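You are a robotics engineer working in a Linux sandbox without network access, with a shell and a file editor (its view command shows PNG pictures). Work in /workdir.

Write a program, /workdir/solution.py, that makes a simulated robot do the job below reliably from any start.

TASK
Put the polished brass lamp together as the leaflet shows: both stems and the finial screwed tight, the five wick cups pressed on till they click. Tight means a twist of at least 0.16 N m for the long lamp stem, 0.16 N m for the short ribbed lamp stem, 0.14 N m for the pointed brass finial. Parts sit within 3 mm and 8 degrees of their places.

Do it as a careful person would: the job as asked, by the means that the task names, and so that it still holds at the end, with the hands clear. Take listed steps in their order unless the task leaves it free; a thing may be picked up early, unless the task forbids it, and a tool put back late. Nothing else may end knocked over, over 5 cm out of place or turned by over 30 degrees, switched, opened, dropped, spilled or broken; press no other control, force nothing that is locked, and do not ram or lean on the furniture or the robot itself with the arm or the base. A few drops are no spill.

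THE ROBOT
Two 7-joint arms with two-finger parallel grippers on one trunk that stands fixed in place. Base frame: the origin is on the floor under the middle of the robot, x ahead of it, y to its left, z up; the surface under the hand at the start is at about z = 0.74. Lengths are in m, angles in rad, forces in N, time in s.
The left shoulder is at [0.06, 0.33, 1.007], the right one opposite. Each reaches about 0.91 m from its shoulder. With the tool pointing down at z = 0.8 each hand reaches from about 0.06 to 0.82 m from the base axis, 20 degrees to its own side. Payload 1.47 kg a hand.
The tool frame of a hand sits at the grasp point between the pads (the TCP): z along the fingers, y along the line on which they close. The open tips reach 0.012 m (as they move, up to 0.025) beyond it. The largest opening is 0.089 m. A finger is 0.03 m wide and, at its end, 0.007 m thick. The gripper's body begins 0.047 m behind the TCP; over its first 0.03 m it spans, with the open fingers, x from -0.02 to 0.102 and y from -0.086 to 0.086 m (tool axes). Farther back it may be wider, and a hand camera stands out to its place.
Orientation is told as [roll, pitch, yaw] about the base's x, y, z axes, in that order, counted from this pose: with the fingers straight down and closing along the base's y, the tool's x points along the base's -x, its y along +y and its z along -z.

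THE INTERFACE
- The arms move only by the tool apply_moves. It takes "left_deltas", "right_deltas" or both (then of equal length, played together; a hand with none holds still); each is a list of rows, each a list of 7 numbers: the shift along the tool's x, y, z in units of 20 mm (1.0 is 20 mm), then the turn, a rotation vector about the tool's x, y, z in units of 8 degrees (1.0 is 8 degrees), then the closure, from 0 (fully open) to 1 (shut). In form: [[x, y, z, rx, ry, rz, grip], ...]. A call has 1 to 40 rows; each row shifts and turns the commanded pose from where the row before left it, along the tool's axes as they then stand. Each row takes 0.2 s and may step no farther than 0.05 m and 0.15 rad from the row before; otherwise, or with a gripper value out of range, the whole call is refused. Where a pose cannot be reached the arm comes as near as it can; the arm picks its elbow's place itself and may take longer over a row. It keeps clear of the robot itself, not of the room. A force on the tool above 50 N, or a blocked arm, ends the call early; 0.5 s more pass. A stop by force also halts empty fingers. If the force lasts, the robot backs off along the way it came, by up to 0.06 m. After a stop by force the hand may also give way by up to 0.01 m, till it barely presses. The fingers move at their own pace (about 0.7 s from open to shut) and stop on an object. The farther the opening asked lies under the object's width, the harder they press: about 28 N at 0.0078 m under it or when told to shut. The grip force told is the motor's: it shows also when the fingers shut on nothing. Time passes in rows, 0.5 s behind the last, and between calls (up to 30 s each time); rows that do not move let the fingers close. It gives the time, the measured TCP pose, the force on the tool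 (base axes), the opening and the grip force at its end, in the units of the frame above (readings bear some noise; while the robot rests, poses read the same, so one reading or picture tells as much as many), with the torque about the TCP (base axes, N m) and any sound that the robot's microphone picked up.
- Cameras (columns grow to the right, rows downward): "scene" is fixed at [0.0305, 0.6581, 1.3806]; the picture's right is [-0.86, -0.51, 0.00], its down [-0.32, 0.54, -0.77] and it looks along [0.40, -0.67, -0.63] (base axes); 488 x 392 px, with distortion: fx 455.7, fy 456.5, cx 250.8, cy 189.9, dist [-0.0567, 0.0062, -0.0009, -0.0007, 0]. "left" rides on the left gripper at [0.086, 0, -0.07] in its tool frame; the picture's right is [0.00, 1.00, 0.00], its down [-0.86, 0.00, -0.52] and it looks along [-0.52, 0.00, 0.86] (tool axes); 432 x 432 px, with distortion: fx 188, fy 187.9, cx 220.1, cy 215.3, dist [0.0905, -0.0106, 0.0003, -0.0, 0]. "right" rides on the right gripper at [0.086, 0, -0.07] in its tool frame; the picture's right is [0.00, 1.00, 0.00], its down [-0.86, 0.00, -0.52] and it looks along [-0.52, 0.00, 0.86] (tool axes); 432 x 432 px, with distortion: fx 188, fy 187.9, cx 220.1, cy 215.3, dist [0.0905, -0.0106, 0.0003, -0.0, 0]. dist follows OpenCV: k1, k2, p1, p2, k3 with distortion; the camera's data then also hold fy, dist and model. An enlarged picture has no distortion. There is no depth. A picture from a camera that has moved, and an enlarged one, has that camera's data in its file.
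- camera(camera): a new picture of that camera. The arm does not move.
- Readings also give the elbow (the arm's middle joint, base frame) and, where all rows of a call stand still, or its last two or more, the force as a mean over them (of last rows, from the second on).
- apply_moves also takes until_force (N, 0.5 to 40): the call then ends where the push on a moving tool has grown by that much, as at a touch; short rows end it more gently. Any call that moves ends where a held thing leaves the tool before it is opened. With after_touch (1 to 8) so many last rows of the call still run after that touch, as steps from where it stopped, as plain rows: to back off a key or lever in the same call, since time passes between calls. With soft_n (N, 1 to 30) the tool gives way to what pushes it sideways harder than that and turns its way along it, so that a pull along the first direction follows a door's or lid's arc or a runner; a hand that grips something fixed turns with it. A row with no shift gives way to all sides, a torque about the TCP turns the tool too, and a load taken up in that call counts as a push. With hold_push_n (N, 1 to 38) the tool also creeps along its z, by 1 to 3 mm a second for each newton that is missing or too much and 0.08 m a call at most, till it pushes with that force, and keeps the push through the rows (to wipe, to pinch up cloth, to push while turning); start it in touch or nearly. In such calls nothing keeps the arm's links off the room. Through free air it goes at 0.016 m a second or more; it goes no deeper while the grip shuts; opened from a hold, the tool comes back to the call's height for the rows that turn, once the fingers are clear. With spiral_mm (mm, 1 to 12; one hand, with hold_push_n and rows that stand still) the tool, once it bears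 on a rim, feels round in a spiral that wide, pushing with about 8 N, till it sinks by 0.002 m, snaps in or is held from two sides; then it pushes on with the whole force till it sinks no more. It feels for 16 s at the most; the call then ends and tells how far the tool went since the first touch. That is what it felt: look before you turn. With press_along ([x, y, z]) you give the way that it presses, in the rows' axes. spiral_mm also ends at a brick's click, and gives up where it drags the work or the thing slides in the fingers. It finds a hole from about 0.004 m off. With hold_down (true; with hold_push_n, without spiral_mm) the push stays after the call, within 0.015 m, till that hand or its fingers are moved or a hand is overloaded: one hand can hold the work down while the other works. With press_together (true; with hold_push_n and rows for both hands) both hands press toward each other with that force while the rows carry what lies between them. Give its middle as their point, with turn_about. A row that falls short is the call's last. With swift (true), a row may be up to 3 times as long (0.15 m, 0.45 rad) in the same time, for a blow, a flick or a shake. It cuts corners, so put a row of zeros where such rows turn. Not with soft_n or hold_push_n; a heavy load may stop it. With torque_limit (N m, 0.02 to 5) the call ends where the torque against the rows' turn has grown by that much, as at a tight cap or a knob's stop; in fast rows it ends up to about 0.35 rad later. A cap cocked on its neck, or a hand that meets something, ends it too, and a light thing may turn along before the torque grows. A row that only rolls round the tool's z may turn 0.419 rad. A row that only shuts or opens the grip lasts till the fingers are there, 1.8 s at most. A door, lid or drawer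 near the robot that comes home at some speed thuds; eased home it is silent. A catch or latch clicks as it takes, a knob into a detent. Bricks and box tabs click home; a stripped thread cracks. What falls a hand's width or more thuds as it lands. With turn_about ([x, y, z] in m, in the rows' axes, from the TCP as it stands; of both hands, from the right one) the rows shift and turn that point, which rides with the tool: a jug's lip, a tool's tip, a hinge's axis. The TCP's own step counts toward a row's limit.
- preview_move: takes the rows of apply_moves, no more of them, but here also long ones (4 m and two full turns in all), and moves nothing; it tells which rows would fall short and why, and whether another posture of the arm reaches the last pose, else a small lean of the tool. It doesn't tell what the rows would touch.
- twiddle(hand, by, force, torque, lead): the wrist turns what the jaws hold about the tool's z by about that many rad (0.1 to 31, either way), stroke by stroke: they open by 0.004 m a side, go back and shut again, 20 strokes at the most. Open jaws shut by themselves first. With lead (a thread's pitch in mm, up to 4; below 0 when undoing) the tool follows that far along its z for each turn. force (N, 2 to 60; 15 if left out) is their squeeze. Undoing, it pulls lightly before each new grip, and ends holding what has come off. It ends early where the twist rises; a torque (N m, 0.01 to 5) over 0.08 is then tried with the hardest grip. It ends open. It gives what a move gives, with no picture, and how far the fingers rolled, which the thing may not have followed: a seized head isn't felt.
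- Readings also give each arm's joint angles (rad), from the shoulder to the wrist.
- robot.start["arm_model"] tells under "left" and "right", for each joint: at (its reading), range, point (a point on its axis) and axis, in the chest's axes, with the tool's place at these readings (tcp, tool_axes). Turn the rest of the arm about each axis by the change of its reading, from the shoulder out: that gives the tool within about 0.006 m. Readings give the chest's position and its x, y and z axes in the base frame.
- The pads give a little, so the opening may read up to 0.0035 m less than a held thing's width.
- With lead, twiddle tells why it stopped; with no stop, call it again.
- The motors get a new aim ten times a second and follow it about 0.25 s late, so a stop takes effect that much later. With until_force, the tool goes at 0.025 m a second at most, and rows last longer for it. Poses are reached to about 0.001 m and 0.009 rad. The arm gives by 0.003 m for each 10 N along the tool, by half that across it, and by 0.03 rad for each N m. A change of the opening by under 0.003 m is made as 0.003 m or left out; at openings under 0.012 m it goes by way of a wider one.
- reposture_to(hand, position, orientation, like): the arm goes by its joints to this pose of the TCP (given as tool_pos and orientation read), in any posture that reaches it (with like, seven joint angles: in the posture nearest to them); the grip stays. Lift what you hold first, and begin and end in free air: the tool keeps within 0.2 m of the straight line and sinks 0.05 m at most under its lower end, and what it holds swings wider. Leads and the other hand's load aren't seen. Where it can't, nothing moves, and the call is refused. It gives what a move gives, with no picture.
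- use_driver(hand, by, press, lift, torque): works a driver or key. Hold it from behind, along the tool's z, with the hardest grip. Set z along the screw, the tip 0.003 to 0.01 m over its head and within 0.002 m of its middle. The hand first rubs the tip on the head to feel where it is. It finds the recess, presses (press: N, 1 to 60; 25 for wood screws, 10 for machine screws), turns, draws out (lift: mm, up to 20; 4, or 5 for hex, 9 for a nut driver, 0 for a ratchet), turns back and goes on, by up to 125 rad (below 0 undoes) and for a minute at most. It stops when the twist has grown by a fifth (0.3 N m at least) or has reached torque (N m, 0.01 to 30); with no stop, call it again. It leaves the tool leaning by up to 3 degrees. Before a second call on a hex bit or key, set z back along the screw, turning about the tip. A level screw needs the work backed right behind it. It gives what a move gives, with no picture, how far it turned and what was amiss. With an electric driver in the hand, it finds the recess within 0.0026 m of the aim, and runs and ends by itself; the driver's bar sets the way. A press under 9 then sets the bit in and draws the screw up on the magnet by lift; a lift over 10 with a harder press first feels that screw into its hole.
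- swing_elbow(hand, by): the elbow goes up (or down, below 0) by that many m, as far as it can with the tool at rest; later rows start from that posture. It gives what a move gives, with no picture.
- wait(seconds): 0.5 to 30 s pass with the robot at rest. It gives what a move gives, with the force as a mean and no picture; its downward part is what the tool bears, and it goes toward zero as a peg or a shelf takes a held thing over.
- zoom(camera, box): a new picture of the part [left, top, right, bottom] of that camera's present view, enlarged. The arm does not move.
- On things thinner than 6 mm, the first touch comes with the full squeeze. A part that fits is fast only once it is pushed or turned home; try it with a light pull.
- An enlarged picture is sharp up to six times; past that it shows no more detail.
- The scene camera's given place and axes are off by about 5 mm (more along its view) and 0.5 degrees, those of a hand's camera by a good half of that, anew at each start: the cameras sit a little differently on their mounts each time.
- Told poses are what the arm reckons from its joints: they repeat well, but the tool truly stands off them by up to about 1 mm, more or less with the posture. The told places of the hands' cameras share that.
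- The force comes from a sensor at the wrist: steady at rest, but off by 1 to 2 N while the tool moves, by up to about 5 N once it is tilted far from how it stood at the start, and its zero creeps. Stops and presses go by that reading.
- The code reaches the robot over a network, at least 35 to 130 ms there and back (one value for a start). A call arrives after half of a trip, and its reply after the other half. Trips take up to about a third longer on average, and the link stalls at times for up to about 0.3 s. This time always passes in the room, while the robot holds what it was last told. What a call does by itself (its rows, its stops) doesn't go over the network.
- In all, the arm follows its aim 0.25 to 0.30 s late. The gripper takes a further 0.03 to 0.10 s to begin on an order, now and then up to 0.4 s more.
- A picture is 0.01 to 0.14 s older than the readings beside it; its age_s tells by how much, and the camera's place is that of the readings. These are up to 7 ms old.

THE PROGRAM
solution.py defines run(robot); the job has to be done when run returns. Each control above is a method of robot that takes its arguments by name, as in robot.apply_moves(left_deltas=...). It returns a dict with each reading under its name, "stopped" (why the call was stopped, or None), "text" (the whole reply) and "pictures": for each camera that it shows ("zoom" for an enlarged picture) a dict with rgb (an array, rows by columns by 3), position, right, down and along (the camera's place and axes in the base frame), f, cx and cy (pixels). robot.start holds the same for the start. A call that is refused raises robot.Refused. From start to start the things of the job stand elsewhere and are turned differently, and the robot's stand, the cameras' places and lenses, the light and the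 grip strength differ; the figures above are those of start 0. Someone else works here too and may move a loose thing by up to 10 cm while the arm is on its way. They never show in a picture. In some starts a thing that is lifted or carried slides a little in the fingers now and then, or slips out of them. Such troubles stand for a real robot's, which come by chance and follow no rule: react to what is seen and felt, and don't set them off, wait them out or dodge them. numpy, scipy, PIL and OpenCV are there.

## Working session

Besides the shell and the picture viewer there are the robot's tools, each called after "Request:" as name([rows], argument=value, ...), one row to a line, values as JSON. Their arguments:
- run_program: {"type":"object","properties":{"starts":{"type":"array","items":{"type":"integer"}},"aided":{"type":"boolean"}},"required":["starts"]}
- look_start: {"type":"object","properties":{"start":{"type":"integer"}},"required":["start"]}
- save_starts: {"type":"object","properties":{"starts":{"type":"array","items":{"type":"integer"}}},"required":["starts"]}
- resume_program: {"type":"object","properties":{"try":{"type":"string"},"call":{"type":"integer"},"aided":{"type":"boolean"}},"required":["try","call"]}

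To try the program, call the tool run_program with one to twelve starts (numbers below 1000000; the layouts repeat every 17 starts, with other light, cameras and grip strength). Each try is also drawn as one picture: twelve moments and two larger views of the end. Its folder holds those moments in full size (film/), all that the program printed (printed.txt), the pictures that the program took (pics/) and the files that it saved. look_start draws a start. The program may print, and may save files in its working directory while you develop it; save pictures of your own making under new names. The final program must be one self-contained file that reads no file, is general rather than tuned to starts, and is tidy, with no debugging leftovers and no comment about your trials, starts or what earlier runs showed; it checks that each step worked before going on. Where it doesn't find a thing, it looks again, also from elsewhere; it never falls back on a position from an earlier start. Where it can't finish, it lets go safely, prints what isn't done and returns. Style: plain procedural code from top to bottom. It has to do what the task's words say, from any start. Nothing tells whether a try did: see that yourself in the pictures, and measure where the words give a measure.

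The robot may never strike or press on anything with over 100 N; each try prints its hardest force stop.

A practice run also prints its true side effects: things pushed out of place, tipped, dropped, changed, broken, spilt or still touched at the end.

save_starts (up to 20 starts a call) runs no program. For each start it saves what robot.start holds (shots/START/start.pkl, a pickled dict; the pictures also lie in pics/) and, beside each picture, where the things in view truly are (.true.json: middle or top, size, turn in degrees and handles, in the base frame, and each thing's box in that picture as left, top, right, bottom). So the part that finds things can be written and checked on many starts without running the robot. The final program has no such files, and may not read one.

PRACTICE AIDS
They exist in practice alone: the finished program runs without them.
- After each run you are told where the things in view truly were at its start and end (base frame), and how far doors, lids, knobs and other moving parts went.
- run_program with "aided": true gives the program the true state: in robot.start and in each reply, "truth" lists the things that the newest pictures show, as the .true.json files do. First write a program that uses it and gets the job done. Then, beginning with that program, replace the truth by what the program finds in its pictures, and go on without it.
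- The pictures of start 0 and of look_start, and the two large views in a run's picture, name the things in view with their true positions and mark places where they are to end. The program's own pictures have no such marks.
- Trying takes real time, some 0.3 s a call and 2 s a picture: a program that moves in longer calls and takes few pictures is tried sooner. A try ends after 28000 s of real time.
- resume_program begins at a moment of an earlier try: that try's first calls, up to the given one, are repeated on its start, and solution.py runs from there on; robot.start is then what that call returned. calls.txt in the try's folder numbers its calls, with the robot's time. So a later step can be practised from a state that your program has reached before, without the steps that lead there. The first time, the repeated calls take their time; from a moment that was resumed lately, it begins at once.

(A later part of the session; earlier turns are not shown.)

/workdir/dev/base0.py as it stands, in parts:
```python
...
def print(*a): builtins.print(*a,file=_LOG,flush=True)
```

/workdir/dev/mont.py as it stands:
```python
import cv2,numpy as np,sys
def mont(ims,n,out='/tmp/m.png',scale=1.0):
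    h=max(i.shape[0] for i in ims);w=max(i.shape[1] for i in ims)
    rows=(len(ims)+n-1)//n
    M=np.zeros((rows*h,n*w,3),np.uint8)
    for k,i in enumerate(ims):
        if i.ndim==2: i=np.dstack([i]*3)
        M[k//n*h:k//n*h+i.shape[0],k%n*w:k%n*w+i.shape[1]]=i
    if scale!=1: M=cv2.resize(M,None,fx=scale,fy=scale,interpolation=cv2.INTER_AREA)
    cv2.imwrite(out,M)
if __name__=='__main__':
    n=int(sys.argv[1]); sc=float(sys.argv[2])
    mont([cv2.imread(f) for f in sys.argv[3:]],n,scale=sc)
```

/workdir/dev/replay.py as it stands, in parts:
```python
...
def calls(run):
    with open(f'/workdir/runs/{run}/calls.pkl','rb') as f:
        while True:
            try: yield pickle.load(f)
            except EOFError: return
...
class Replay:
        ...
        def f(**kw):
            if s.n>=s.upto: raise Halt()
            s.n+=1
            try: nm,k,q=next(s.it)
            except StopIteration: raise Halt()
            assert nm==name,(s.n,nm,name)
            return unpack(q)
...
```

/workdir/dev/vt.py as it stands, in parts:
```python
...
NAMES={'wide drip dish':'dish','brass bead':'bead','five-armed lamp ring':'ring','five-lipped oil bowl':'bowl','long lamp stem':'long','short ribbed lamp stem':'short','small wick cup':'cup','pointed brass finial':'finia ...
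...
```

Request:
run_program(starts=[18,19,20,21], aided=true)

```text
start 18: the program ran to its end; ended at 1109 s after 1003 calls; force stops 7, the hardest at 81 N; side effects: sa cup1 is still touched; sa ring is still touched; picture: runs/013_start18/film.png
truly, at the start (base frame, m): wide drip dish middle [0.544, 0.234, 0.762], turned 5.0 degrees; brass bead middle [0.289, 0.157, 0.762], turned 6.0 degrees; five-armed lamp ring middle [0.334, 0.359, 0.764], turned 75.0 degrees; brass bead middle [0.236, 0.106, 0.762], turned -5.0 degrees; five-lipped oil bowl middle [0.485, -0.092, 0.763], turned -172.0 degrees; long lamp stem middle [0.391, 0.164, 0.769], turned 116.0 degrees; short ribbed lamp stem middle [0.244, -0.195, 0.766], turned 44.0 degrees; small wick cup middle [0.323, -0.047, 0.765], turned 66.0 degrees; small wick cup middle [0.215, 0.166, 0.755], turned 90.0 degrees; small wick cup middle [0.346, -0.302, 0.753], turned -81.0 degrees; small wick cup middle [0.433, -0.294, 0.753], turned 169.0 degrees; small wick cup middle [0.328, -0.227, 0.765], turned 162.0 degrees; pointed brass finial middle [0.262, -0.089, 0.765], turned -18.0 degrees; brass lamp leaflet middle [0.726, -0.204, 0.873], turned -98.0 degrees; brass lamp foot middle [0.429, 0.06, 0.799], turned 90.0 degrees; red felt board middle [0.389, 0.06, 0.746], turned -90.0 degrees
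truly, at the end (base frame, m): wide drip dish middle [0.329, -0.504, 0.954], turned -103.0 degrees; brass bead middle [0.321, -0.504, 0.973], turned -106.0 degrees; five-armed lamp ring middle [0.279, -0.505, 1.055], turned 67.0 degrees; brass bead middle [0.274, -0.508, 1.078], turned -39.0 degrees; five-lipped oil bowl middle [0.48, -0.148, 0.763], turned -169.0 degrees; long lamp stem middle [0.292, -0.507, 1.038], turned -78.0 degrees; short ribbed lamp stem middle [0.254, -0.509, 1.12], turned 77.0 degrees; small wick cup middle [0.325, -0.498, 1.098], turned 75.0 degrees; small wick cup middle [0.624, 0.115, 0.753], turned 177.0 degrees; small wick cup middle [0.346, -0.302, 0.753], turned -81.0 degrees; small wick cup middle [0.433, -0.294, 0.753], turned 169.0 degrees; small wick cup middle [0.328, -0.227, 0.765], turned 162.0 degrees; pointed brass finial middle [0.263, -0.074, 0.78], turned 165.0 degrees; brass lamp foot middle [0.334, -0.503, 0.946], turned -24.0 degrees; red felt board middle [0.389, 0.06, 0.746], turned -90.0 degrees
Trying again: the cup can't be reached that way
Trying again: the cup can't be reached that way
Trying again: the fingers missed the dish
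Trying again: the ring is not where it was
Trying again: the ring slipped out of the fingers
Trying again: the short slipped out of the fingers
Trying again: the lamp is not where it was
Trying again: the arm met something on its way
Trying again: the arm met something on its way
Trying again: the arm met something on its way
Trying again: the arm met something on its way
Trying again: the arm met something on its way
Trying again: the arm met something on its way
Trying again: the arm met something on its way
Not finished: the arm met something on its way

start 19: the program ran to its end; ended at 1141 s after 1044 calls; force stops 7, the hardest at 89 N; side effects: sa cup3 is still touched; sa ring is still touched; picture: runs/013_start19/film.png
truly, at the start (base frame, m): wide drip dish middle [0.593, 0.198, 0.762], turned -138.0 degrees; brass bead middle [0.337, 0.031, 0.762], turned 166.0 degrees; five-armed lamp ring middle [0.416, 0.171, 0.764], turned 85.0 degrees; brass bead middle [0.577, -0.156, 0.762], turned -21.0 degrees; five-lipped oil bowl middle [0.578, -0.263, 0.763], turned -106.0 degrees; long lamp stem middle [0.345, -0.043, 0.767], turned 7.0 degrees; short ribbed lamp stem middle [0.397, -0.147, 0.766], turned 173.0 degrees; small wick cup middle [0.289, -0.271, 0.765], turned 169.0 degrees; small wick cup middle [0.306, -0.172, 0.765], turned 135.0 degrees; small wick cup middle [0.388, -0.214, 0.765], turned -86.0 degrees; small wick cup middle [0.416, -0.403, 0.753], turned 148.0 degrees; small wick cup middle [0.352, -0.385, 0.755], turned -152.0 degrees; pointed brass finial middle [0.482, -0.389, 0.754], turned -162.0 degrees; brass lamp foot middle [0.479, -0.04, 0.799], turned 90.0 degrees; red felt board middle [0.439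, -0.04, 0.746], turned -90.0 degrees
truly, at the end (base frame, m): wide drip dish middle [0.319, -0.508, 0.955], turned -39.0 degrees; brass bead middle [0.28, -0.502, 1.085], turned 126.0 degrees; five-armed lamp ring middle [0.282, -0.501, 1.062], turned 58.0 degrees; brass bead middle [0.312, -0.507, 0.974], turned 77.0 degrees; five-lipped oil bowl middle [0.578, -0.263, 0.763], turned -106.0 degrees; long lamp stem middle [0.292, -0.504, 1.043], turned 9.0 degrees; short ribbed lamp stem middle [0.266, -0.501, 1.129], turned 20.0 degrees; small wick cup middle [0.289, -0.271, 0.765], turned 169.0 degrees; small wick cup middle [0.306, -0.172, 0.765], turned 135.0 degrees; small wick cup middle [0.334, -0.499, 1.097], turned -108.0 degrees; small wick cup middle [0.416, -0.403, 0.753], turned 148.0 degrees; small wick cup middle [0.383, -0.315, 0.765], turned -134.0 degrees; pointed brass finial middle [0.503, -0.411, 0.768], turned 98.0 degrees; brass lamp foot middle [0.321, -0.508, 0.947], turned -170.0 degrees; red felt board middle [0.439, -0.04, 0.746], turned -90.0 degrees
Trying again: not all parts were found: cup
Trying again: not all parts were found: cup
Trying again: the lamp is not where it was
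Trying again: the arm met something on its way
Trying again: the arm met something on its way
Trying again: the arm met something on its way
Trying again: the arm met something on its way
Trying again: the arm met something on its way
Trying again: the arm met something on its way
Trying again: the arm met something on its way
Not finished: the arm met something on its way

start 20: the program ran to its end; ended at 1233 s after 1091 calls; force stops 7, the hardest at 84 N; side effects: none; picture: runs/013_start20/film.png
truly, at the start (base frame, m): wide drip dish middle [0.564, 0.243, 0.762], turned -114.0 degrees; brass bead middle [0.588, 0.022, 0.762], turned 123.0 degrees; five-armed lamp ring middle [0.373, 0.157, 0.764], turned -84.0 degrees; brass bead middle [0.298, -0.01, 0.762], turned -9.0 degrees; five-lipped oil bowl middle [0.502, -0.368, 0.763], turned 57.0 degrees; long lamp stem middle [0.563, 0.089, 0.767], turned -108.0 degrees; short ribbed lamp stem middle [0.584, -0.179, 0.766], turned -46.0 degrees; small wick cup middle [0.286, -0.136, 0.765], turned 98.0 degrees; small wick cup middle [0.34, -0.118, 0.765], turned 105.0 degrees; small wick cup middle [0.307, -0.225, 0.765], turned 3.0 degrees; small wick cup middle [0.305, -0.34, 0.765], turned 154.0 degrees; small wick cup middle [0.392, -0.409, 0.753], turned -73.0 degrees; pointed brass finial middle [0.363, -0.198, 0.765], turned -99.0 degrees; brass lamp foot middle [0.479, -0.04, 0.799], turned 90.0 degrees; red felt board middle [0.439, -0.04, 0.746], turned -90.0 degrees; brass lamp leaflet middle [0.777, -0.236, 0.873], turned -92.0 degrees
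truly, at the end (base frame, m): wide drip dish middle [0.683, 0.008, 0.796], turned -144.0 degrees; brass bead middle [0.684, 0.009, 0.816], turned 87.0 degrees; five-armed lamp ring middle [0.682, 0.004, 0.908], turned 165.0 degrees; brass bead middle [0.684, 0.009, 0.93], turned -161.0 degrees; five-lipped oil bowl middle [0.502, -0.369, 0.763], turned 57.0 degrees; long lamp stem middle [0.684, 0.009, 0.887], turned 82.0 degrees; short ribbed lamp stem middle [0.684, 0.009, 0.978], turned -170.0 degrees; small wick cup middle [0.286, -0.136, 0.765], turned 98.0 degrees; small wick cup middle [0.669, -0.045, 0.926], turned 0.0 degrees; small wick cup middle [0.307, -0.225, 0.765], turned 3.0 degrees; small wick cup middle [0.305, -0.34, 0.765], turned 154.0 degrees; small wick cup middle [0.392, -0.409, 0.753], turned -73.0 degrees; pointed brass finial middle [0.386, -0.198, 0.78], turned -88.0 degrees; brass lamp foot middle [0.684, 0.009, 0.787], turned 55.0 degrees; red felt board middle [0.439, -0.04, 0.746], turned -90.0 degrees; brass lamp leaflet middle [0.794, -0.27, 0.873], turned -94.0 degrees
Trying again: no way to the lamp was found for the long
Trying again: no way to the lamp was found for the long
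Trying again: the lamp is not where it was
Trying again: the arm met something on its way
Trying again: the arm met something on its way
Trying again: the arm met something on its way
Trying again: the arm met something on its way
Trying again: the arm met something on its way
Trying again: the arm met something on its way
Trying again: the cup slipped out of the fingers
Not finished: the cup slipped out of the fingers
Not parked: the arm met something on its way

start 21: the program crashed; ended at 60 s after 59 calls; force stops 0; side effects: none; picture: runs/013_start21/film.png
truly, at the start (base frame, m): wide drip dish middle [0.668, 0.249, 0.762], turned -155.0 degrees; brass bead middle [0.481, -0.036, 0.762], turned -6.0 degrees; five-armed lamp ring middle [0.449, 0.193, 0.764], turned 110.0 degrees; brass bead middle [0.717, -0.148, 0.75], turned 1.0 degrees; five-lipped oil bowl middle [0.642, -0.359, 0.763], turned -87.0 degrees; long lamp stem middle [0.694, -0.067, 0.766], turned 135.0 degrees; short ribbed lamp stem middle [0.472, -0.109, 0.766], turned -2.0 degrees; small wick cup middle [0.426, 0.06, 0.765], turned 77.0 degrees; small wick cup middle [0.423, -0.037, 0.765], turned -52.0 degrees; small wick cup middle [0.512, -0.252, 0.765], turned -121.0 degrees; small wick cup middle [0.517, -0.386, 0.753], turned 10.0 degrees; small wick cup middle [0.485, -0.325, 0.765], turned 41.0 degrees; pointed brass finial middle [0.417, -0.212, 0.766], turned 59.0 degrees; brass lamp foot middle [0.579, -0.04, 0.799], turned 90.0 degrees; red felt board middle [0.539, -0.04, 0.746], turned -90.0 degrees; brass lamp leaflet middle [0.873, -0.244, 0.873], turned -87.0 degrees
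truly, at the end (base frame, m): wide drip dish middle [0.668, 0.249, 0.762], turned -155.0 degrees; brass bead middle [0.481, -0.036, 0.762], turned -6.0 degrees; five-armed lamp ring middle [0.449, 0.193, 0.764], turned 110.0 degrees; brass bead middle [0.717, -0.148, 0.75], turned 1.0 degrees; five-lipped oil bowl middle [0.642, -0.359, 0.763], turned -87.0 degrees; long lamp stem middle [0.694, -0.067, 0.766], turned 135.0 degrees; short ribbed lamp stem middle [0.472, -0.109, 0.766], turned -2.0 degrees; small wick cup middle [0.426, 0.06, 0.765], turned 77.0 degrees; small wick cup middle [0.423, -0.037, 0.765], turned -52.0 degrees; small wick cup middle [0.512, -0.252, 0.765], turned -121.0 degrees; small wick cup middle [0.517, -0.386, 0.753], turned 10.0 degrees; small wick cup middle [0.485, -0.325, 0.765], turned 41.0 degrees; pointed brass finial middle [0.417, -0.212, 0.766], turned 59.0 degrees
Trying again: the arm fell short
Traceback (most recent call last):
  File "solution.py", line 1799, in run
    try: _run(_Spy(robot))
         ~~~~^^^^^^^^^^^^^
  File "solution.py", line 1731, in run
    persist(first_survey)
    ~~~~~~~^^^^^^^^^^^^^^
  File "solution.py", line 1666, in persist
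    search(trouble.place)
    ~~~~~~^^^^^^^^^^^^^^^
  File "solution.py", line 1777, in outer
    snap(name); return inner(*a, **k)
                       ~~~~~^^^^^^^^^
  File "solution.py", line 1091, in search
    take_stock(views)
    ~~~~~~~~~~^^^^^^^
  File "solution.py", line 1065, in take_stock
    found = find_things(views, kept + [state.lamp] * bool(state.lamp), list(still_needed()), 0.001)
  File "solution.py", line 530, in find_things
    unexplained = (votes > 0.6 * looks) & state.table & (tried == 0)
                                          ^^^^^^^^^^^
AttributeError: 'types.SimpleNamespace' object has no attribute 'table'
```

```bash
cd /workdir/runs && grep -v "^[0-9/]* \(load\|close\|reposture\|gripped\)" 013_start19/dev.txt | cut -c1-210 | head -105
```

```text
76/107 calib 57 0.404 [-0.1 0.8 -3 -3.2 -0.4 6.2 1.6 1.7 2.2 2.2 0.7 -2.8 -1.2]
149/166 calib 126 0.346 [-0.1 -0.3 -2.8 -4.9 -0.8 6 1.7 1.6 2 2.1 0.3 -3.2 -1.2]
149/166 calib 127 0.342 [-0 -0.3 -2.9 -4.9 -0.8 6 1.7 1.6 1.9 2 0.3 -3.2 -1.2]
149/166 stock () missing (cup)
149/166 RETRY not all parts were found: cup
182/215 stock () missing (cup, finial)
216/267 stock ((cup, [0.417 -0.402 0.752], 0, True, 0.917), (finial, [0.484 -0.389 0.751], 88, False, 0.884)) missing (cup)
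216/267 RETRY not all parts were found: cup
252/316 stock ((cup, [0.353 -0.386 0.752], 64, False, 0.836)) missing ()
262/320 PICK right long [0.344 -0.042 0.766] t 1.59 s 1.25 1 d 0.012 0.006
280/336 SET DOWN [0.312 0.116 0.751] (-3.14, [-0.005 1.23 0])
288/342 down True [-0.1 -0.7 0.5]
300/349 PICK right short [0.396 -0.146 0.765] t 1.63 s 1.19 1 d 0.01 0.003
322/369 SET DOWN [0.48 -0.22 0.751] (-1.96, [-0.012 1.18 0])
332/375 down True [0.3 0.7 1.3]
335/378 PICK right finial [0.484 -0.389 0.751] t 1.54 s 1.02 1 d 0.009 0.006
352/394 SET DOWN [0.504 -0.412 0.739] (-2.79, [0.107 0.9 -0])
361/400 down True [-0.5 -0.2 -2.1]
364/403 PICK right cup [0.353 -0.386 0.752] t 1.11 s 0.513 1 d 0.01 0.006
385/424 SET DOWN [0.384 -0.316 0.751] (1.97, [-0.013 0.525 0])
392/430 down True [-0.2 0.5 1.4]
402/437 PICK left dish [0.593 0.2 0.761] t 0.005
424/461 lamp [-0.6 0] yaw 0.039 m 1 0.116 abs 0.008 ERR[-0.9 0.6 -0.8] t0/0
432/467 lowered 1 of 48 [0.6 -0.3] [-0.2 -0.7 -2.1]
432/467 PUT dish True
440/473 PICK right bead [0.577 -0.155 0.761] t 0
465/497 lamp [1.2 -0.2] yaw 0.04 m 0.993 0.225 abs 0.002 ERR[0.4 0.7 -0.6] t0/0
469/499 lowered -0.3 of 28 [-0.4 -0] [-1.1 0 0.8]
469/499 PUT bead True
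477/505 PICK left long [0.312 0.115 0.812] t 0
503/533 lamp [-1.1 0.3] yaw -0.02 m 0.908 0.178 abs 0.006 ERR[-0.8 0.9 -0.8] t0/0
507/536 lowered 6.4 of 8 [1.3 -1.1] [0.1 -0.7 -2.4]
515/538 first stroke 4.73 False 5.6 [1.1 1.5 -3.1] [0.12 -0.03 -0.02]
517/540 pull 5.6 [-2.2 1.1 -4.5] free -3.2
532/551 stroke 0 False 1.37 [-0.2 -1.4 2.3] [0.08 -0.04 -0.03] zero -0.01 0.028
543/561 stroke 1 True 1.47 [1.6 -1.6 -0.4] [0.09 0.07 0.02] zero -0.01 0.027
544/562 twist 0.03 1.47 [0.9 -1.6 -0.6]
547/564 twist -0.01 1.5 [-0.1 -0.8 -0.6]
550/566 twist 0.03 1.53 [0.6 -3 -0.5]
552/568 twist 0.03 1.56 [1 -3 -0.4]
555/570 twist 0.03 1.58 [0.9 -3.8 -0.3]
558/572 twist 0.03 1.62 [0.9 -3.6 -0.4]
560/574 twist 0.03 1.65 [0.9 -3.3 -0.3]
563/576 twist 0.02 1.67 [0.8 -3.2 -0.5]
565/578 twist 0.03 1.7 [0.6 -3.4 -0.5]
568/580 twist 0.03 1.73 [-1.7 -3.3 -0.5]
571/582 twist 0.02 1.76 [-1.8 -2.8 -0.5]
573/584 twist 0.03 1.79 [-2.9 -1.2 -0.1]
576/586 twist 0.02 1.82 [-3.5 -1.3 -0.5]
579/588 twist 0.02 1.85 [-3.2 -1.4 -0.7]
581/590 twist 0.02 1.88 [-3.5 -1.2 -0.4]
584/592 twist 0.03 1.91 [-2.9 -1.3 -0.6]
586/594 twist 0 1.93 [-3.7 -1.3 -0.6]
589/596 twist 0 1.96 [-4 1.2 -0.7]
592/598 twist 0.03 1.99 [-2.3 1.3 -0.4]
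594/600 twist 0.02 2.02 [-3 1.8 -0.7]
597/602 twist 0.02 2.05 [-3.2 1.6 -0.5]
599/604 twist 0.02 2.08 [0.9 1.9 -0.5]
613/615 twist 0.01 2.11 [1.7 -2.1 -0.3]
615/617 twist 0.02 2.14 [-0.7 -1.1 -0.6]
618/619 twist 0 2.17 [-0.4 -0.9 -0.6]
620/621 twist -0.01 2.2 [-0.5 -0.3 -0.5]
623/623 twist -0.01 2.23 [-0.4 -0.6 -0.6]
626/625 twist 0 2.26 [-0.4 -0.3 -0.5]
628/627 twist -0.01 2.29 [-0.2 -0.5 -0.7]
631/629 twist 0 2.32 [-0.2 0.1 -0.5]
634/631 twist 0.03 2.35 [-0.6 1.7 -0.7]
636/633 twist 0.03 2.38 [1.1 1.7 -0.5]
639/635 twist 0.03 2.4 [0.8 1.8 -0.7]
641/637 twist 0.02 2.44 [1.8 2 -0.5]
645/639 twist 0 2.46 [0 -0.9 -0.7]
648/641 twist -0.01 2.49 [-0.2 -1.2 -0.8]
651/643 twist -0.01 2.52 [-0.3 -1.2 -3.9]
654/645 twist -0.03 2.55 [-0.6 -1.1 -4.2]
656/647 twist -0.01 2.58 [-0.2 -1.3 -4]
659/649 twist 0 2.61 [0.8 -1.1 -3.8]
662/651 twist 0 2.63 [-0.5 -1.3 -3.9]
664/653 twist -0.03 2.66 [-0.5 -1.1 -4]
667/655 twist -0.03 2.69 [-0.7 -1.2 -4]
669/657 twist 0.01 2.72 [0.1 0.6 -3.8]
672/659 twist 0.01 2.75 [-0.6 -1.3 -3.9]
675/661 twist 0 2.78 [0.7 0.4 -3.9]
677/663 twist -0.01 2.81 [-0.8 -1.3 -3.9]
691/674 twist 0.01 2.84 [-2.3 1 -0.7]
694/676 twist 0.02 2.87 [-2.7 0.3 -0.7]
697/678 twist 0.01 2.9 [-3.1 2.2 -0.6]
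699/680 twist 0.03 2.93 [-1.9 1.5 -0.6]
702/682 twist 0.02 2.96 [-1.8 1.9 -0.4]
704/684 twist 0.01 2.99 [-2 1.7 -0.4]
707/686 twist 0.02 3.02 [-2 2 -0.5]
710/688 twist 0.01 3.05 [-1.7 1.6 -0.7]
712/690 twist 0.01 3.08 [-1.3 1.9 -0.7]
715/692 twist 0.02 3.11 [-1.6 2.2 -0.4]
718/694 twist 0 3.14 [0.2 2 -0.5]
720/696 twist 0.02 3.16 [1 1.9 -0.4]
723/698 twist 0.01 3.19 [1.1 2 -0.7]
725/700 twist 0.01 3.22 [2.1 -0.2 -0.6]
728/702 twist 0 3.25 [2.1 -1.3 -0.7]
731/704 twist 0.02 3.28 [1.1 -3 -0.7]
733/706 twist 0.01 3.31 [0.4 -3.3 -0.4]
736/708 twist 0.02 3.34 [-2.5 -1.6 -0.6]
740/710 twist 0 3.37 [-0.3 -1.6 -3]
743/712 twist -0.03 3.39 [-0.8 -0.7 -3.9]
745/714 twist -0.01 3.42 [-0.8 -1 -3.8]
748/716 twist -0.01 3.45 [-0.4 -1.7 -4]
```

```bash
cd /workdir/runs && cat > /workdir/dev/lg <<'EOF'
#!/bin/bash
# lg run from to [exclude-regex]: the dev log between two call numbers
awk -F'[/ ]' -v a=$2 -v b=$3 '$2>=a && $2<=b' /workdir/runs/$1/dev.txt | grep -v "^[0-9/]* \(${4:-XXXX}\)" | cut -c1-${W:-200}
EOF
chmod +x /workdir/dev/lg; L=/workdir/dev/lg; grep twist 013_start19/dev.txt | awk '$3>0.045' | head -12; $L 013_start19 745 1010 'twist\|reposture\|close' | head -48; python3 - <<'EOF'
import sys; sys.path.insert(0,'/workdir/dev')
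from replay import *
for i,(n,k,q) in enumerate(calls('013_start19')):
    if n=='apply_moves' and k.get('until_force',0)>30: print(i,[l for l in q['text'].split('\n') if not l.startswith(('left','chest'))]); break
EOF
```

```text
786/745 twist 0.06 3.75 [-0.6 -0.7 -0.7]
788/747 twist 0.18 3.78 [-0.5 -1.1 -0.4]
791/749 twist 0.06 3.79 [1.9 0.3 -2.3]
794/751 twist 0.11 3.82 [0.7 -0.2 -3.7]
799/755 twist 0.11 3.88 [0.5 0.3 -3.9]
802/757 twist 0.05 3.91 [-1.5 -1.8 -4]
804/759 twist 0.09 3.94 [0.2 1.8 -3.9]
807/761 twist 0.05 3.97 [-0.6 1 -3.9]
816/767 twist 0.16 4.05 [0 -0.2 -0.5]
818/769 twist 0.14 4.07 [-2.2 -0.9 -0.6]
820/771 twist 0.17 4.1 [-1 -1.2 -0.5]
823/773 twist 0.09 4.12 [2.3 -0.7 -0.4]
854/798 PUT long True
858/801 PICK left ring [0.42 0.171 0.763] t 0.001
870/816 gripped 25.6  [-0 0.2 0.3] [-0.5 -0.4 -0.1]
879/824 load [0.2 -0.9 -1.4] ax [0.013 0.014] m 0.892 0.186 ERR[4.2 -0.1 -0] t2/0 was ERR[4.4 -0.9 -1.4] t0/0
879/824 load [0.3 -0.8 -1.5] ax [0.014 0.015] m 0.899 0.2 ERR[4.3 -0.1 0.1] t2/0 was ERR[4.4 -0.9 -1.4] t0/0
879/825 lamp [-0.6 0.9] yaw 0.002 m 0.86 0.147 abs 0.006 ERR[-1.3 0.7 -0.7] t0/0
887/831 lowered 2.3 of 52 [0.1 -0.4] [-0.4 -0.5 -2.3]
887/831 PUT ring True
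890/834 PICK left bead [0.336 0.032 0.761] t 0
903/849 gripped 32  [0.3 0.1 0.6] [-0.4 -0.7 -0.4]
910/856 load [1.3 -0.6 -1] ax [0.013 0] m 0.871 0.04 ERR[-0.4 0.9 -0.1] t1/0 was ERR[-0.9 -0.5 -1.1] t0/0
910/856 load [0.9 -0.6 -1.4] ax [0.08 -0.003] m 0.862 0.038 ERR[-0.2 1.2 0.2] t5/0 was ERR[-0.9 -0.5 -1.1] t0/0
910/857 lamp [0.4 0.3] yaw 0.073 m 0.858 0.362 abs 0.028 ERR[-1.1 0.7 -0.4] t0/0
917/863 lowered 1.4 of 28 [0.8 -0.7] [-0.7 -0.3 -0.1]
917/863 PUT bead True
925/869 PICK right short [0.48 -0.219 0.788] t 0
940/884 gripped 28.1  [0.5 0.4 -0.6] [0 1.1 0.1]
950/893 load [1 0 -0.2] ax [-0.011 -0] m 1 0.016 ERR[0.3 0 -1.3] t1/1 was ERR[0.9 -0.1 -1.4] t1/1
950/893 load [0.8 0.1 0.5] ax [-0.033 0.001] m 1 0.02 ERR[1.4 -0 -2] t2/1 was ERR[0.9 -0.1 -1.4] t1/1
950/894 lamp [0.6 -0.9] yaw -0 m 0.972 0.528 abs 0.007 ERR[-0.3 0 -0.8] t0/0
956/900 lowered 6.7 of 8 [0.5 -0.7] [-0.3 1.3 -1.9]
966/902 first stroke 4.59 False 5.8 [-1.1 1.3 -3.4] [-0.21 -0.35 -0.04]
968/904 pull 5.8 [-1.9 0.9 -3.9] free -1.9
983/915 stroke 0 False 1.44 [-1.7 -2.2 -0.3] [-0.17 -0.42 0.02] zero 0 0.028
998/925 stroke 1 False 2.14 [-0.9 0.9 -0.3] [-0.19 -0.28 -0.03] zero 0 0.028
1018/935 stroke 2 False 2.85 [-0.1 1.2 -2.2] [-0.09 -0.12 -0.04] zero -0.01 0.028
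1038/945 stroke 3 False 3.55 [-0.6 -1.9 -0.4] [-0.2 -0.07 0.01] zero -0.01 0.027
1053/955 stroke 4 True 3.91 [-1 1 -0.3] [-0.16 -0.06 -0.16] zero -0.02 0.028
1061/962 PUT short True
1064/965 PICK right cup [0.388 -0.214 0.764] t 0.001
1076/978 gripped 35.3  [-0.1 0.1 -0.4] [-0.4 1.2 0]
1086/986 load [1.5 0.1 -0.2] ax [0.018 -0.002] m 1 0.009 ERR[0.8 0.2 -1.4] t1/0 was ERR[-0.7 -0.6 -1.6] t0/0
1086/986 load [1.3 -0 -2.9] ax [0.118 0.001] m 0.875 0.01 ERR[1.8 0.8 1.3] t7/0 was ERR[-0.7 -0.6 -1.6] t0/0
1086/987 lamp [0.5 1.6] yaw -0.039 m 0.939 0.16 abs 0.017 ERR[1 1.5 -0.7] t0/0
1092/993 lowered -0 of 8 [-0.4 0.2] [-1.1 1 1]
1092/994 SOUND (snap)
1094/994 press -9.1 [-3.6 -1.1 18.5] {heard:snap} 
1094/994 PUT cup False
1099/1000 load [0.4 -0.1 -0.5] ax [-0.004 0.001] m 0.8 0.012 ERR[0.8 -0.2 -5.1] t1/31 was ERR[0.5 -0.4 -5.6] t0/31
1099/1000 load [0 -0.1 0.3] ax [0.001 0.009] m 0.818 0.014 ERR[0.5 -0.4 -5.9] t1/31 was ERR[0.5 -0.4 -5.6] t0/31
1099/1001 lamp [11.3 3.5] yaw -0.355 m 0.1 0.021 abs 0.29 ERR[-53.6 -36.7 -43.9] t0/29
1099/1007 lamp [38 25.6] yaw -0.695 m 0.089 0.032 abs 0.19 ERR[-27 -14.7 -43.9] t0/29
1099/1007 lamp [-65.3 13] yaw -0.536 m 0.144 0.024 abs 0.587 ERR[-130 -27.2 -43.9] t0/29
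1099/1007 lamp [-22.1 -55.5] yaw 0.604 m 0.227 0.033 abs 0.564 ERR[-87 -95.7 -43.9] t0/29
1099/1007 lamp [17.8 47.3] yaw -0.252 m 0.06 0.022 abs 0.354 ERR[-47.2 7.1 -43.9] t0/29
1099/1007 lamp [60 29.8] yaw 0.745 m 0.118 0.039 abs 0.167 ERR[-5.1 -10.3 -43.9] t0/29
1099/1007 lamp [-25.7 -57.2] yaw -0.115 m 0.214 0.033 abs 0.585 ERR[-90.7 -97.4 -43.9] t0/29
1099/1007 lamp [-37.8 28.8] yaw 0.12 m 0.106 0.022 abs 0.509 ERR[-103 -11.4 -43.9] t0/29
994 ['clock: 1094.1', 'right_tool_pos: [0.5276, -0.0058, 0.9509]', 'right_orientation: [0.003, 0.009, -2.616]', 'right_wrist_force: [-3.6, -1.1, 18.5]', 'right_ft_torque: [-0.29, 0.07, 0.03]', 'right_grip_width: 0.0338', 'right_grip_force: 27.2', 'right_joint angles: [0.208, 0.375, 0.475, 1.648, -0.188, 1.155, 0.204]', 'right_elbow: [0.202, -0.2748, 1.2631]', "right joints allow a turn about the tool's z of: [2.967, -3.665]", 'heard: snap']
```

```bash
cd /workdir/dev && cat > tr.py <<'EOF'
import sys
from replay import *
from vt import NAMES
run=sys.argv[1]; kinds=sys.argv[2].split(','); last={}
for i,(n,k,q) in enumerate(calls(run)):
    for t in q.get('truth') or []:
        kind=NAMES.get(t['name'],'board' if 'board' in t['name'] else None)
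        if kind in kinds:
            v=np.array([*t['centre'],t.get('turn',0)/1000,t.get('tilt',0)/1000]) if 'turn' in t else None
            if v is None: print(t); sys.exit()
            if kind not in last or abs(v-last[kind]).max()>0.0015: print(i,kind,np.round(v*1e3,1)); last[kind]=v
EOF
for r in 18 19 20; do python3 tr.py 013_start$r foot | head -8; done; ./lg 013_start19 770 798 | tr '\n' ';' | sed 's/[0-9]*\/[0-9]* twist//g'; echo;  for r in 18 20; do grep "stroke\|twist\|PUT\|SOUND\|press" ../runs/013_start$r/dev.txt | awk '$2!="twist" || $3>0.05' | sed 's/^[0-9]*\///; s/\[[^]]*\] zero.*//' | tr '\n' ';' | cut -c1-2600; echo; done
```

```text
{'name': 'brass lamp foot', 'centre': [0.429, 0.06, 0.799], 'size': [0.136, 0.136, 0.094], 'yaw': 90.0, 'tilt': 0, 'foot_top_z': [0.752, 0.846]}
{'name': 'brass lamp foot', 'centre': [0.479, -0.04, 0.799], 'size': [0.136, 0.136, 0.094], 'yaw': 90.0, 'tilt': 0, 'foot_top_z': [0.752, 0.846]}
{'name': 'brass lamp foot', 'centre': [0.479, -0.04, 0.799], 'size': [0.136, 0.136, 0.094], 'yaw': 90.0, 'tilt': 0, 'foot_top_z': [0.752, 0.846]}
 0.17 4.1 [-1 -1.2 -0.5]; 0.09 4.12 [2.3 -0.7 -0.4]; 0.11 4.15 [0.3 -2.1 -0.7]; 0.18 4.17 [-0.7 -0.1 -0.5]; 0.16 4.19 [0.4 0 -0.3]; 0.16 4.21 [-0.9 -0.5 -0.4]; 0.08 4.23 [1.3 1.3 -0.4]; 0.15 4.26 [-0.3 -1.5 -0.6]; 0 4.29 [-2.4 1 -0.1]; 0.24 4.31 [-0.5 -0.5 -0.6];854/798 PUT long True;
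462 PUT dish True;491 PUT bead True;526 first stroke 4.38 False 1.9 [1.9 -0.6 -3] [-0.22 -0.09 -0.04];539 stroke 0 False 1.43 [-3.5 2.5 1.6] ;547 stroke 1 False 2.15 [-0.7 -2.8 0.2] ;553 stroke 2 False 2.65 [-0.7 3.6 0.3] ;560 stroke 3 True 2.85 [2.3 -1.5 0.1] ;663 twist 0.11 4.25 [-3.1 0.4 0.9];665 twist 0.13 4.28 [-1.4 2.7 0.2];667 twist 0.24 4.3 [-0.2 0 0.4];667 PUT long True;759 PUT ring True;789 PUT bead True;868 first stroke 4.49 False 5.8 [-0.1 0.5 -2.8] [-0.1 -0.06 -0.03];881 stroke 0 False 1.32 [0.1 -1 0.1] ;891 stroke 1 False 1.94 [0 0 0.3] ;901 stroke 2 False 2.55 [-1.6 -0.1 1.7] ;911 stroke 3 False 3.16 [-1.5 0 0.3] ;917 stroke 4 True 3.66 [-0.2 0.1 0.2] ;920 twist 0.2 3.69 [-0.2 -0.2 -0.4];922 twist 0.25 3.7 [-0.1 0.5 -0.4];922 PUT short True;954 SOUND (snap);954 press -3.3 [-4.1 -5.6 27.1] {heard:snap} ;954 PUT cup False;

320 PUT dish True;354 PUT bead True;389 first stroke 4.75 False 7.5 [0.7 0.9 -0.1] [0.05 -0.07 0.01];391 PUT long False;466 first stroke 4.76 False 7.5 [-0.6 -0.8 0.1] [-0.1 0.02 0.01];468 PUT long False;543 first stroke 4.76 False 5.3 [2.5 0.3 -2.5] [-0.17 -0.15 0.04];556 stroke 0 True 1.24 [-0.4 -1.1 0.3] ;763 twist 0.08 3.79 [-2.1 1.8 1];765 twist 0.19 3.82 [-0.5 0 0.8];769 twist 0.12 3.86 [-0.3 0.4 -2.2];771 twist 0.1 3.89 [-0.3 0.2 -2.2];775 twist 0.07 3.95 [0.7 1.6 -2.1];777 twist 0.12 3.98 [0.7 0.7 -2.3];779 twist 0.06 4 [1.2 0.6 -2.2];781 twist 0.09 4.04 [0.7 -0.3 -2.4];783 twist 0.18 4.06 [-0.3 0.1 0.7];785 twist 0.15 4.08 [-0.2 0.2 0.8];787 twist 0.14 4.1 [1.1 1.7 0.8];789 twist 0.13 4.13 [-1.2 -0.6 0.7];791 twist 0.15 4.15 [-1 0 1];793 twist 0.18 4.18 [0.7 1.1 0.9];795 twist 0.12 4.19 [-1.5 -0.7 1];797 twist 0.16 4.22 [0.2 0.3 1];799 twist 0.16 4.24 [-0.3 -0.1 1];801 twist 0.13 4.26 [0.5 0.8 0.9];803 twist 0.15 4.29 [-1 -0.1 1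];805 twist 0.15 4.31 [-1 0.1 1];807 twist 0.2 4.33 [-0.1 0.1 0.9];809 twist 0.2 4.35 [-0.9 0.4 0.8];811 twist 0.18 4.36 [-0.2 0.8 0.9];813 twist 0.17 4.38 [-0.5 0.3 1.1];815 twist 0.19 4.4 [-0.5 0.8 0.9];828 twist 0.24 4.44 [-0.4 0 0.8];830 twist 0.3 4.45 [-0.6 0.1 0.8];830 PUT long True;860 PUT ring True;896 PUT bead True;938 first stroke 4.3 False 6.5 [0.1 1.1 -2.7] [-0.13 -0.07 0];947 stroke 0 False 1.29 [0 1.3 0.6] ;957 stroke 1 False 1.9 [-1.7 3 0.5] ;966 stroke 2 False 2.51 [2.2 -0.4 0.6] ;976 stroke 3 False 3.12 [0 2.2 -1.9] ;984 stroke 4 True 3.64 [-1 1 0.5] ;987 twist 0.17 3.67 [-0.3 0.8 0.4];989 twist 0.19 3.69 [-0.5 0.5 0.6];991 twist 0.4 3.71 [-0.3 0.6 0.2];991 PUT short True;1029 press -1.1 [-5.2 -4.2 23.3] {} ;1029 PUT cup False;1043 SOUND (snap);1043 press -2.7 [-5.7 -3.8 28.1] {heard:snap} ;1043 PUT cup False;
```

```bash
cd /workdir/dev && sed -i "s/t.get('turn',0)/t['yaw']/; s/ if 'turn' in t else None//" tr.py && for r in 18 19 20; do echo $r; python3 tr.py 013_start$r foot | head -7; python3 tr.py 013_start$r long | tail -n +2 | grep ' 88[0-9]\.\| 89[0-9]\.' | head -4; done; python3 - <<'EOF'
import sys; sys.path.insert(0,'/workdir/dev')
from replay import *
for i,(n,k,q) in enumerate(calls('013_start20')):
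    if 760<i<832 and n=='apply_moves':
        h='left' if 'left_deltas' in k else 'right'
        if i%2==1 or i>814: print(i,h[0],np.round(q[h+'_tool_pos'],4)[:3],q[h+'_orientation'],q[h+'_grip_width'],q[h+'_grip_force'],q[h+'_ft_torque'][2])
EOF
```

```text
18
0 foot [429.  60. 799.  90.   0.]
525 foot [428.  57. 799.  79.   0.]
539 foot [432.  62. 799.  71.   0.]
546 foot [430.  62. 799.  71.   0.]
547 foot [426.  58. 799.  63.   0.]
552 foot [428.  58. 799.  64.   0.]
553 foot [432.  63. 799.  58.   0.]
189 long [ 384.  235.  891. -113.    0.]
666 long [430.  61. 899. -59.   0.]
956 long [430.  61. 899. -59.   0.]
19
0 foot [479. -40. 799.  90.   0.]
595 foot [479. -38. 799.  89.   0.]
638 foot [478. -40. 799.  87.   0.]
650 foot [477. -40. 799.  85.   0.]
656 foot [477. -38. 799.  84.   0.]
660 foot [478. -38. 799.  81.   0.]
664 foot [478. -38. 799.  78.   0.]
337 long [ 310.  117.  888. -180.    0.]
797 long [479. -39. 899.  52.   0.]
994 long [478. -38. 899.  50.   0.]
20
0 foot [479. -40. 799.  90.   0.]
544 foot [477. -41. 799.  91.   0.]
556 foot [479. -38. 799.  88.   0.]
593 foot [481. -39. 799.  87.   0.]
601 foot [483. -42. 799.  85.   0.]
605 foot [482. -43. 799.  83.   0.]
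609 foot [478. -44. 799.  81.   0.]
373 long [ 624.  116.  891. -158.    0.]
375 long [ 587.   77.  891. -157.    0.]
827 long [ 478.  -41.  899. -150.    0.]
829 long [ 478.  -41.  899. -152.    0.]
761 l [ 0.4774 -0.0413  0.9238] [-0.002, -0.002, -2.632] 0.0276 27.8 0.04
763 l [ 0.4775 -0.0411  0.9238] [-0.002, -0.002, -2.828] 0.0276 27.9 0.1
765 l [ 0.4778 -0.0409  0.9238] [0.0, 0.0, -3.026] 0.0276 27.9 0.21
767 l [ 0.4784 -0.0416  0.9238] [-0.002, -0.002, -3.126] 0.0276 27.5 0.06
769 l [ 0.4781 -0.0412  0.9238] [0.0, -0.002, 2.955] 0.0276 27.5 0.14
771 l [ 0.4777 -0.0409  0.9238] [0.0, 0.002, 2.756] 0.0276 28.1 0.12
773 l [ 0.4785 -0.0412  0.9236] [0.0, 0.0, 2.557] 0.0276 28.2 0.07
775 l [ 0.4781 -0.0414  0.9236] [0.0, -0.002, 2.36] 0.0276 27.6 0.09
777 l [ 0.4779 -0.0412  0.9236] [0.0, -0.003, 2.159] 0.0276 27.9 0.14
779 l [ 0.478  -0.0413  0.9236] [-0.002, -0.003, 1.96] 0.0276 27.6 0.08
781 l [ 0.478  -0.0414  0.9237] [-0.002, 0.0, 1.756] 0.0276 28.5 0.11
783 l [ 0.4781 -0.0416  0.9237] [-0.002, 0.0, 1.558] 0.0276 27.3 0.2
785 l [ 0.4783 -0.0413  0.9237] [-0.002, 0.0, 1.447] 0.0276 28.1 0.17
787 l [ 0.4783 -0.0411  0.9237] [-0.003, -0.002, 1.286] 0.0276 27.6 0.16
789 l [ 0.4775 -0.0417  0.924 ] [-0.002, -0.002, 1.118] 0.0276 27.9 0.15
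791 l [ 0.478  -0.0413  0.924 ] [-0.002, -0.004, 0.934] 0.0276 27.4 0.17
793 l [ 0.4782 -0.0414  0.924 ] [-0.004, -0.005, 0.777] 0.0276 27.9 0.2
795 l [ 0.4778 -0.0414  0.924 ] [-0.003, -0.004, 0.66] 0.0276 28.0 0.14
797 l [ 0.4784 -0.041   0.924 ] [-0.003, -0.006, 0.462] 0.0276 28.6 0.18
799 l [ 0.4781 -0.0415  0.924 ] [-0.002, -0.007, 0.319] 0.0276 28.0 0.18
801 l [ 0.4783 -0.0413  0.924 ] [0.0, -0.004, 0.175] 0.0276 28.0 0.15
803 l [ 0.4781 -0.0414  0.924 ] [0.0, -0.004, -0.009] 0.0276 27.7 0.17
805 l [ 0.4785 -0.0412  0.924 ] [0.0, -0.005, -0.168] 0.0276 27.9 0.17
807 l [ 0.4782 -0.0417  0.9241] [0.0, -0.004, -0.323] 0.0276 27.6 0.22
809 l [ 0.4781 -0.0416  0.9241] [0.0, -0.003, -0.408] 0.0276 27.6 0.22
811 l [ 0.4783 -0.0413  0.9241] [0.0, -0.003, -0.494] 0.0276 28.3 0.2
813 l [ 0.4782 -0.0414  0.9241] [0.0, -0.004, -0.609] 0.0276 27.9 0.19
815 l [ 0.4783 -0.0412  0.9241] [0.002, -0.004, -0.735] 0.0276 28.1 0.21
816 l [ 0.4784 -0.041   0.9241] [0.002, -0.003, -0.838] 0.0276 27.9 0.21
817 l [ 0.4784 -0.041   0.924 ] [0.002, -0.002, -0.847] 0.0372 0.0 0.01
818 l [ 0.4774 -0.0422  0.9242] [0.002, -0.004, -0.848] 0.0372 0.1 0.01
819 l [ 0.478  -0.0415  0.9238] [-0.004, -0.005, -2.211] 0.0372 0.0 0.01
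820 l [ 0.4782 -0.041   0.9242] [0.005, 0.005, -2.217] 0.0372 0.0 0.0
821 l [ 0.4781 -0.0409  0.9235] [-0.005, 0.004, -2.216] 0.0372 0.0 0.0
822 l [ 0.4781 -0.0422  0.9251] [0.006, -0.005, -2.208] 0.0372 0.0 0.01
823 l [ 0.4787 -0.0406  0.9232] [-0.003, 0.003, -2.208] 0.0372 0.0 0.0
824 l [ 0.4787 -0.0407  0.9234] [-0.003, 0.003, -2.208] 0.0372 0.0 0.01
825 l [ 0.4782 -0.0404  0.9235] [-0.005, 0.003, -2.208] 0.0276 27.8 0.01
826 l [ 0.4783 -0.0404  0.9235] [-0.005, 0.003, -2.21] 0.0276 27.4 -0.01
827 l [ 0.4784 -0.0413  0.9236] [-0.005, 0.0, -2.4] 0.0272 27.8 0.3
828 l [ 0.4784 -0.0413  0.9236] [-0.005, 0.0, -2.402] 0.0272 27.8 0.25
829 l [ 0.4787 -0.0409  0.9236] [-0.005, -0.002, -2.447] 0.0272 27.6 0.34
830 l [ 0.4787 -0.0409  0.9236] [-0.005, -0.002, -2.449] 0.0272 27.8 0.31
831 l [ 0.4787 -0.0409  0.9236] [-0.005, -0.002, -2.457] 0.04 0.1 0.0
```

```bash
cd /workdir/dev && python3 - <<'EOF'
from replay import *
def show(run,a,b,step):
    out=[]
    for i,(n,k,q) in enumerate(calls(run)):
        if a<=i<=b and n=='apply_moves' and (i-a)%step==0:
            h='left' if 'left_deltas' in k else 'right'
            T={t['name']:t for t in q.get('truth') or []}; f=T.get('brass lamp foot'); l=T.get('long lamp stem')
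            out.append('%d yaw %.0f tq %.2f foot %s %s long %s'%(i,np.degrees(q[h+'_orientation'][2]),q[h+'_ft_torque'][2],f and f['yaw'],f and f['centre'][:2],l and l['yaw']))
    print('\n'.join(out)); print(list(q.get('pictures') or []))
show('013_start20',761,831,6); show('013_start19',745,797,6)
for i,(n,k,q) in enumerate(calls('013_start20')):
    if i==800: print(n,list(q.get('pictures') or []), len(q['truth']))
EOF
./lg 013_start18 505 545 'close\|twist' ; ./lg 013_start20 375 420 'close\|twist'
```

```text
761 yaw -151 tq 0.04 foot 55.0 [0.478, -0.04] long 113.0
767 yaw -179 tq 0.06 foot 48.0 [0.48, -0.041] long 85.0
773 yaw 147 tq 0.07 foot 14.0 [0.48, -0.041] long 51.0
779 yaw 112 tq 0.08 foot -20.0 [0.479, -0.042] long 17.0
785 yaw 83 tq 0.17 foot -48.0 [0.478, -0.042] long -13.0
791 yaw 54 tq 0.17 foot -75.0 [0.478, -0.042] long -42.0
797 yaw 26 tq 0.18 foot -101.0 [0.477, -0.041] long -68.0
803 yaw -1 tq 0.17 foot -127.0 [0.477, -0.041] long -95.0
809 yaw -23 tq 0.22 foot -149.0 [0.477, -0.041] long -117.0
815 yaw -42 tq 0.21 foot -167.0 [0.477, -0.04] long -136.0
821 yaw -127 tq 0.00 foot -173.0 [0.478, -0.04] long -142.0
827 yaw -138 tq 0.30 foot -177.0 [0.478, -0.041] long -150.0
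[]
745 yaw 164 tq 0.05 foot 68.0 [0.478, -0.039] long -91.0
751 yaw 134 tq 0.10 foot 53.0 [0.477, -0.039] long -121.0
757 yaw 100 tq 0.04 foot 18.0 [0.477, -0.04] long -156.0
763 yaw 65 tq 0.03 foot -16.0 [0.478, -0.04] long 170.0
769 yaw 34 tq 0.13 foot -46.0 [0.478, -0.039] long 139.0
775 yaw 6 tq 0.10 foot -74.0 [0.478, -0.039] long 111.0
781 yaw -20 tq 0.15 foot -99.0 [0.478, -0.039] long 85.0
787 yaw -49 tq -0.01 foot -127.0 [0.478, -0.039] long 56.0
793 yaw -128 tq -0.01 foot -127.0 [0.478, -0.039] long 56.0
[]
apply_moves [] 16
538/513 gripped 28  [0.3 -0.2 0.1] [-0.3 0.6 0.1]
546/521 load [-1.5 0 0.8] ax [0.019 -0.003] m 0.613 0.028 ERR[0.3 -0 -1.2] t1/0 was ERR[0.2 0.3 -0.4] t0/0
546/521 load [-2 -0.1 3.3] ax [-0 -0.001] m 0.688 0.033 ERR[1.1 -1.5 -3.7] t0/0 was ERR[0.2 0.3 -0.4] t0/0
546/522 lamp [0.5 -0.5] yaw 0.003 m 0.988 0.242 abs 0.007 ERR[0 -0.1 -0] t0/0
549/524 lowered 3 of 8 [0.8 -1.7] [0.8 -1.8 -2.5]
557/526 first stroke 4.38 False 1.9 [1.9 -0.6 -3] [-0.22 -0.09 -0.04]
559/528 pull 1.8 [0.7 -2.4 -4.7] free -2.9
575/539 stroke 0 False 1.43 [-3.5 2.5 1.6] [0.08 -0.04 0.03] zero -0.01 0.028
394/380 load [-3.9 0.1 0.8] ax [0.055 -0.004] m 0.771 0.04 ERR[-0.1 -1.6 -1.9] t3/0 was ERR[-0 -1.1 -1] t0/0
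394/380 load [-5 0.2 0.3] ax [0.073 -0.005] m 0.744 0.044 ERR[-0.1 -1.6 -1.5] t4/0 was ERR[-0 -1.1 -1] t0/0
394/381 lamp [0.1 0.1] yaw -0.014 m 0.994 0.256 abs 0.009 ERR[-0.8 -0.7 -1] t0/0
400/387 lowered 7.6 of 8 [0.4 0.2] [0 -0.2 -2.2]
408/389 first stroke 4.75 False 7.5 [0.7 0.9 -0.1] [0.05 -0.07 0.01]
410/391 pull 12.5 [-0.2 0 -2.6] free -2.6
410/391 PUT long False
413/393 preview ((left hand would fall short, row 1 (row 1: joint 7 at its end (1 is at the shoulder); short by 0.011 m and 0.0 rad; another posture of the arm reaches the last pose)))
413/394 preview ((left hand would fall short, row 1 (row 1: joint 7 at its end (1 is at the shoulder); short by 0.011 m and 0.0 rad; another posture of the arm reaches the last pose)))
413/395 preview ((left hand would fall short, row 1 (row 1: joint 7 at its end (1 is at the shoulder); short by 0.011 m and 0.0 rad; another posture of the arm reaches the last pose)))
413/396 preview ((left hand would fall short, row 1 (row 1: joint 7 at its end (1 is at the shoulder); short by 0.011 m and 0.0 rad; another posture of the arm reaches the last pose)))
413/397 preview ((left hand would fall short, row 1 (row 1: joint 7 at its end (1 is at the shoulder); short by 0.011 m and 0.0 rad; another posture of the arm reaches the last pose)))
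413/398 preview ((left hand would fall short, row 1 (row 1: joint 7 at its end (1 is at the shoulder); short by 0.011 m and 0.0 rad; another posture of the arm reaches the last pose)))
413/399 preview ((left hand would fall short, row 1 (row 1: joint 7 at its end (1 is at the shoulder); short by 0.011 m and 0.0 rad; another posture of the arm reaches the last pose)))
413/400 preview ((left hand would fall short, row 1 (row 1: joint 7 at its end (1 is at the shoulder); short by 0.011 m and 0.0 rad; another posture of the arm reaches the last pose)))
413/401 preview ((left hand would fall short, row 1 (row 1: joint 7 at its end (1 is at the shoulder); short by 0.011 m and 0.0 rad; another posture of the arm reaches the last pose)))
413/402 preview ((left hand would fall short, row 1 (row 1: joint 7 at its end (1 is at the shoulder); short by 0.011 m and 0.0 rad; another posture of the arm reaches the last pose)))
413/403 preview ((left hand would fall short, row 1 (row 1: joint 7 at its end (1 is at the shoulder); short by 0.011 m and 0.0 rad; another posture of the arm reaches the last pose)))
413/404 preview ((left hand would fall short, row 1 (row 1: joint 7 at its end (1 is at the shoulder); short by 0.011 m and 0.0 rad; another posture of the arm reaches the last pose)))
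413/405 preview ((left hand would fall short, row 1 (row 1: joint 7 at its end (1 is at the shoulder); short by 0.011 m and 0.0 rad; another posture of the arm reaches the last pose)))
413/406 preview ((left hand would fall short, row 1 (row 1: joint 7 at its end (1 is at the shoulder); short by 0.011 m and 0.0 rad; another posture of the arm reaches the last pose)))
413/407 preview ((left hand would fall short, row 1 (row 1: joint 7 at its end (1 is at the shoulder); short by 0.011 m and 0.0 rad; another posture of the arm reaches the last pose)))
413/408 preview ((left hand would fall short, row 1 (row 1: joint 7 at its end (1 is at the shoulder); short by 0.011 m and 0.0 rad; another posture of the arm reaches the last pose)))
413/409 preview ((left hand would fall short, row 1 (row 1: joint 7 at its end (1 is at the shoulder); short by 0.011 m and 0.0 rad; another posture of the arm reaches the last pose)))
413/410 preview ((left hand would fall short, row 1 (row 1: joint 7 at its end (1 is at the shoulder); short by 0.011 m and 0.0 rad; another posture of the arm reaches the last pose)))
413/411 preview ((left hand would fall short, row 1 (row 1: joint 7 at its end (1 is at the shoulder); short by 0.011 m and 0.0 rad; another posture of the arm reaches the last pose)))
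413/412 preview ((left hand would fall short, row 1 (row 1: joint 7 at its end (1 is at the shoulder); short by 0.011 m and 0.0 rad; another posture of the arm reaches the last pose)))
413/413 preview ((left hand would fall short, row 1 (row 1: joint 7 at its end (1 is at the shoulder); short by 0.011 m and 0.0 rad; another posture of the arm reaches the last pose)))
413/414 preview ((left hand would fall short, row 1 (row 1: joint 7 at its end (1 is at the shoulder); short by 0.011 m and 0.0 rad; another posture of the arm reaches the last pose)))
413/415 preview ((left hand would fall short, row 1 (row 1: joint 7 at its end (1 is at the shoulder); short by 0.011 m and 0.0 rad; another posture of the arm reaches the last pose)))
413/416 preview ((left hand would fall short, row 1 (row 1: joint 7 at its end (1 is at the shoulder); short by 0.011 m and 0.0 rad; another posture of the arm reaches the last pose)))
413/416 RETRY no way to the lamp was found for the long
413/417 load [2 -0.5 -0] ax [-0.016 0.006] m 1 0.021 ERR[-0 -0.5 -1.8] t1/2 was ERR[0.3 -1.5 -1.9] t0/2
413/417 load [3.1 -0.7 0.6] ax [-0.037 0.008] m 1 0.022 ERR[-0.1 -0.7 -2.4] t2/2 was ERR[0.3 -1.5 -1.9] t0/2
413/418 SET DOWN [0.504 0.14 0.751] (-1.57, [-0.002 0.04 0])
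```

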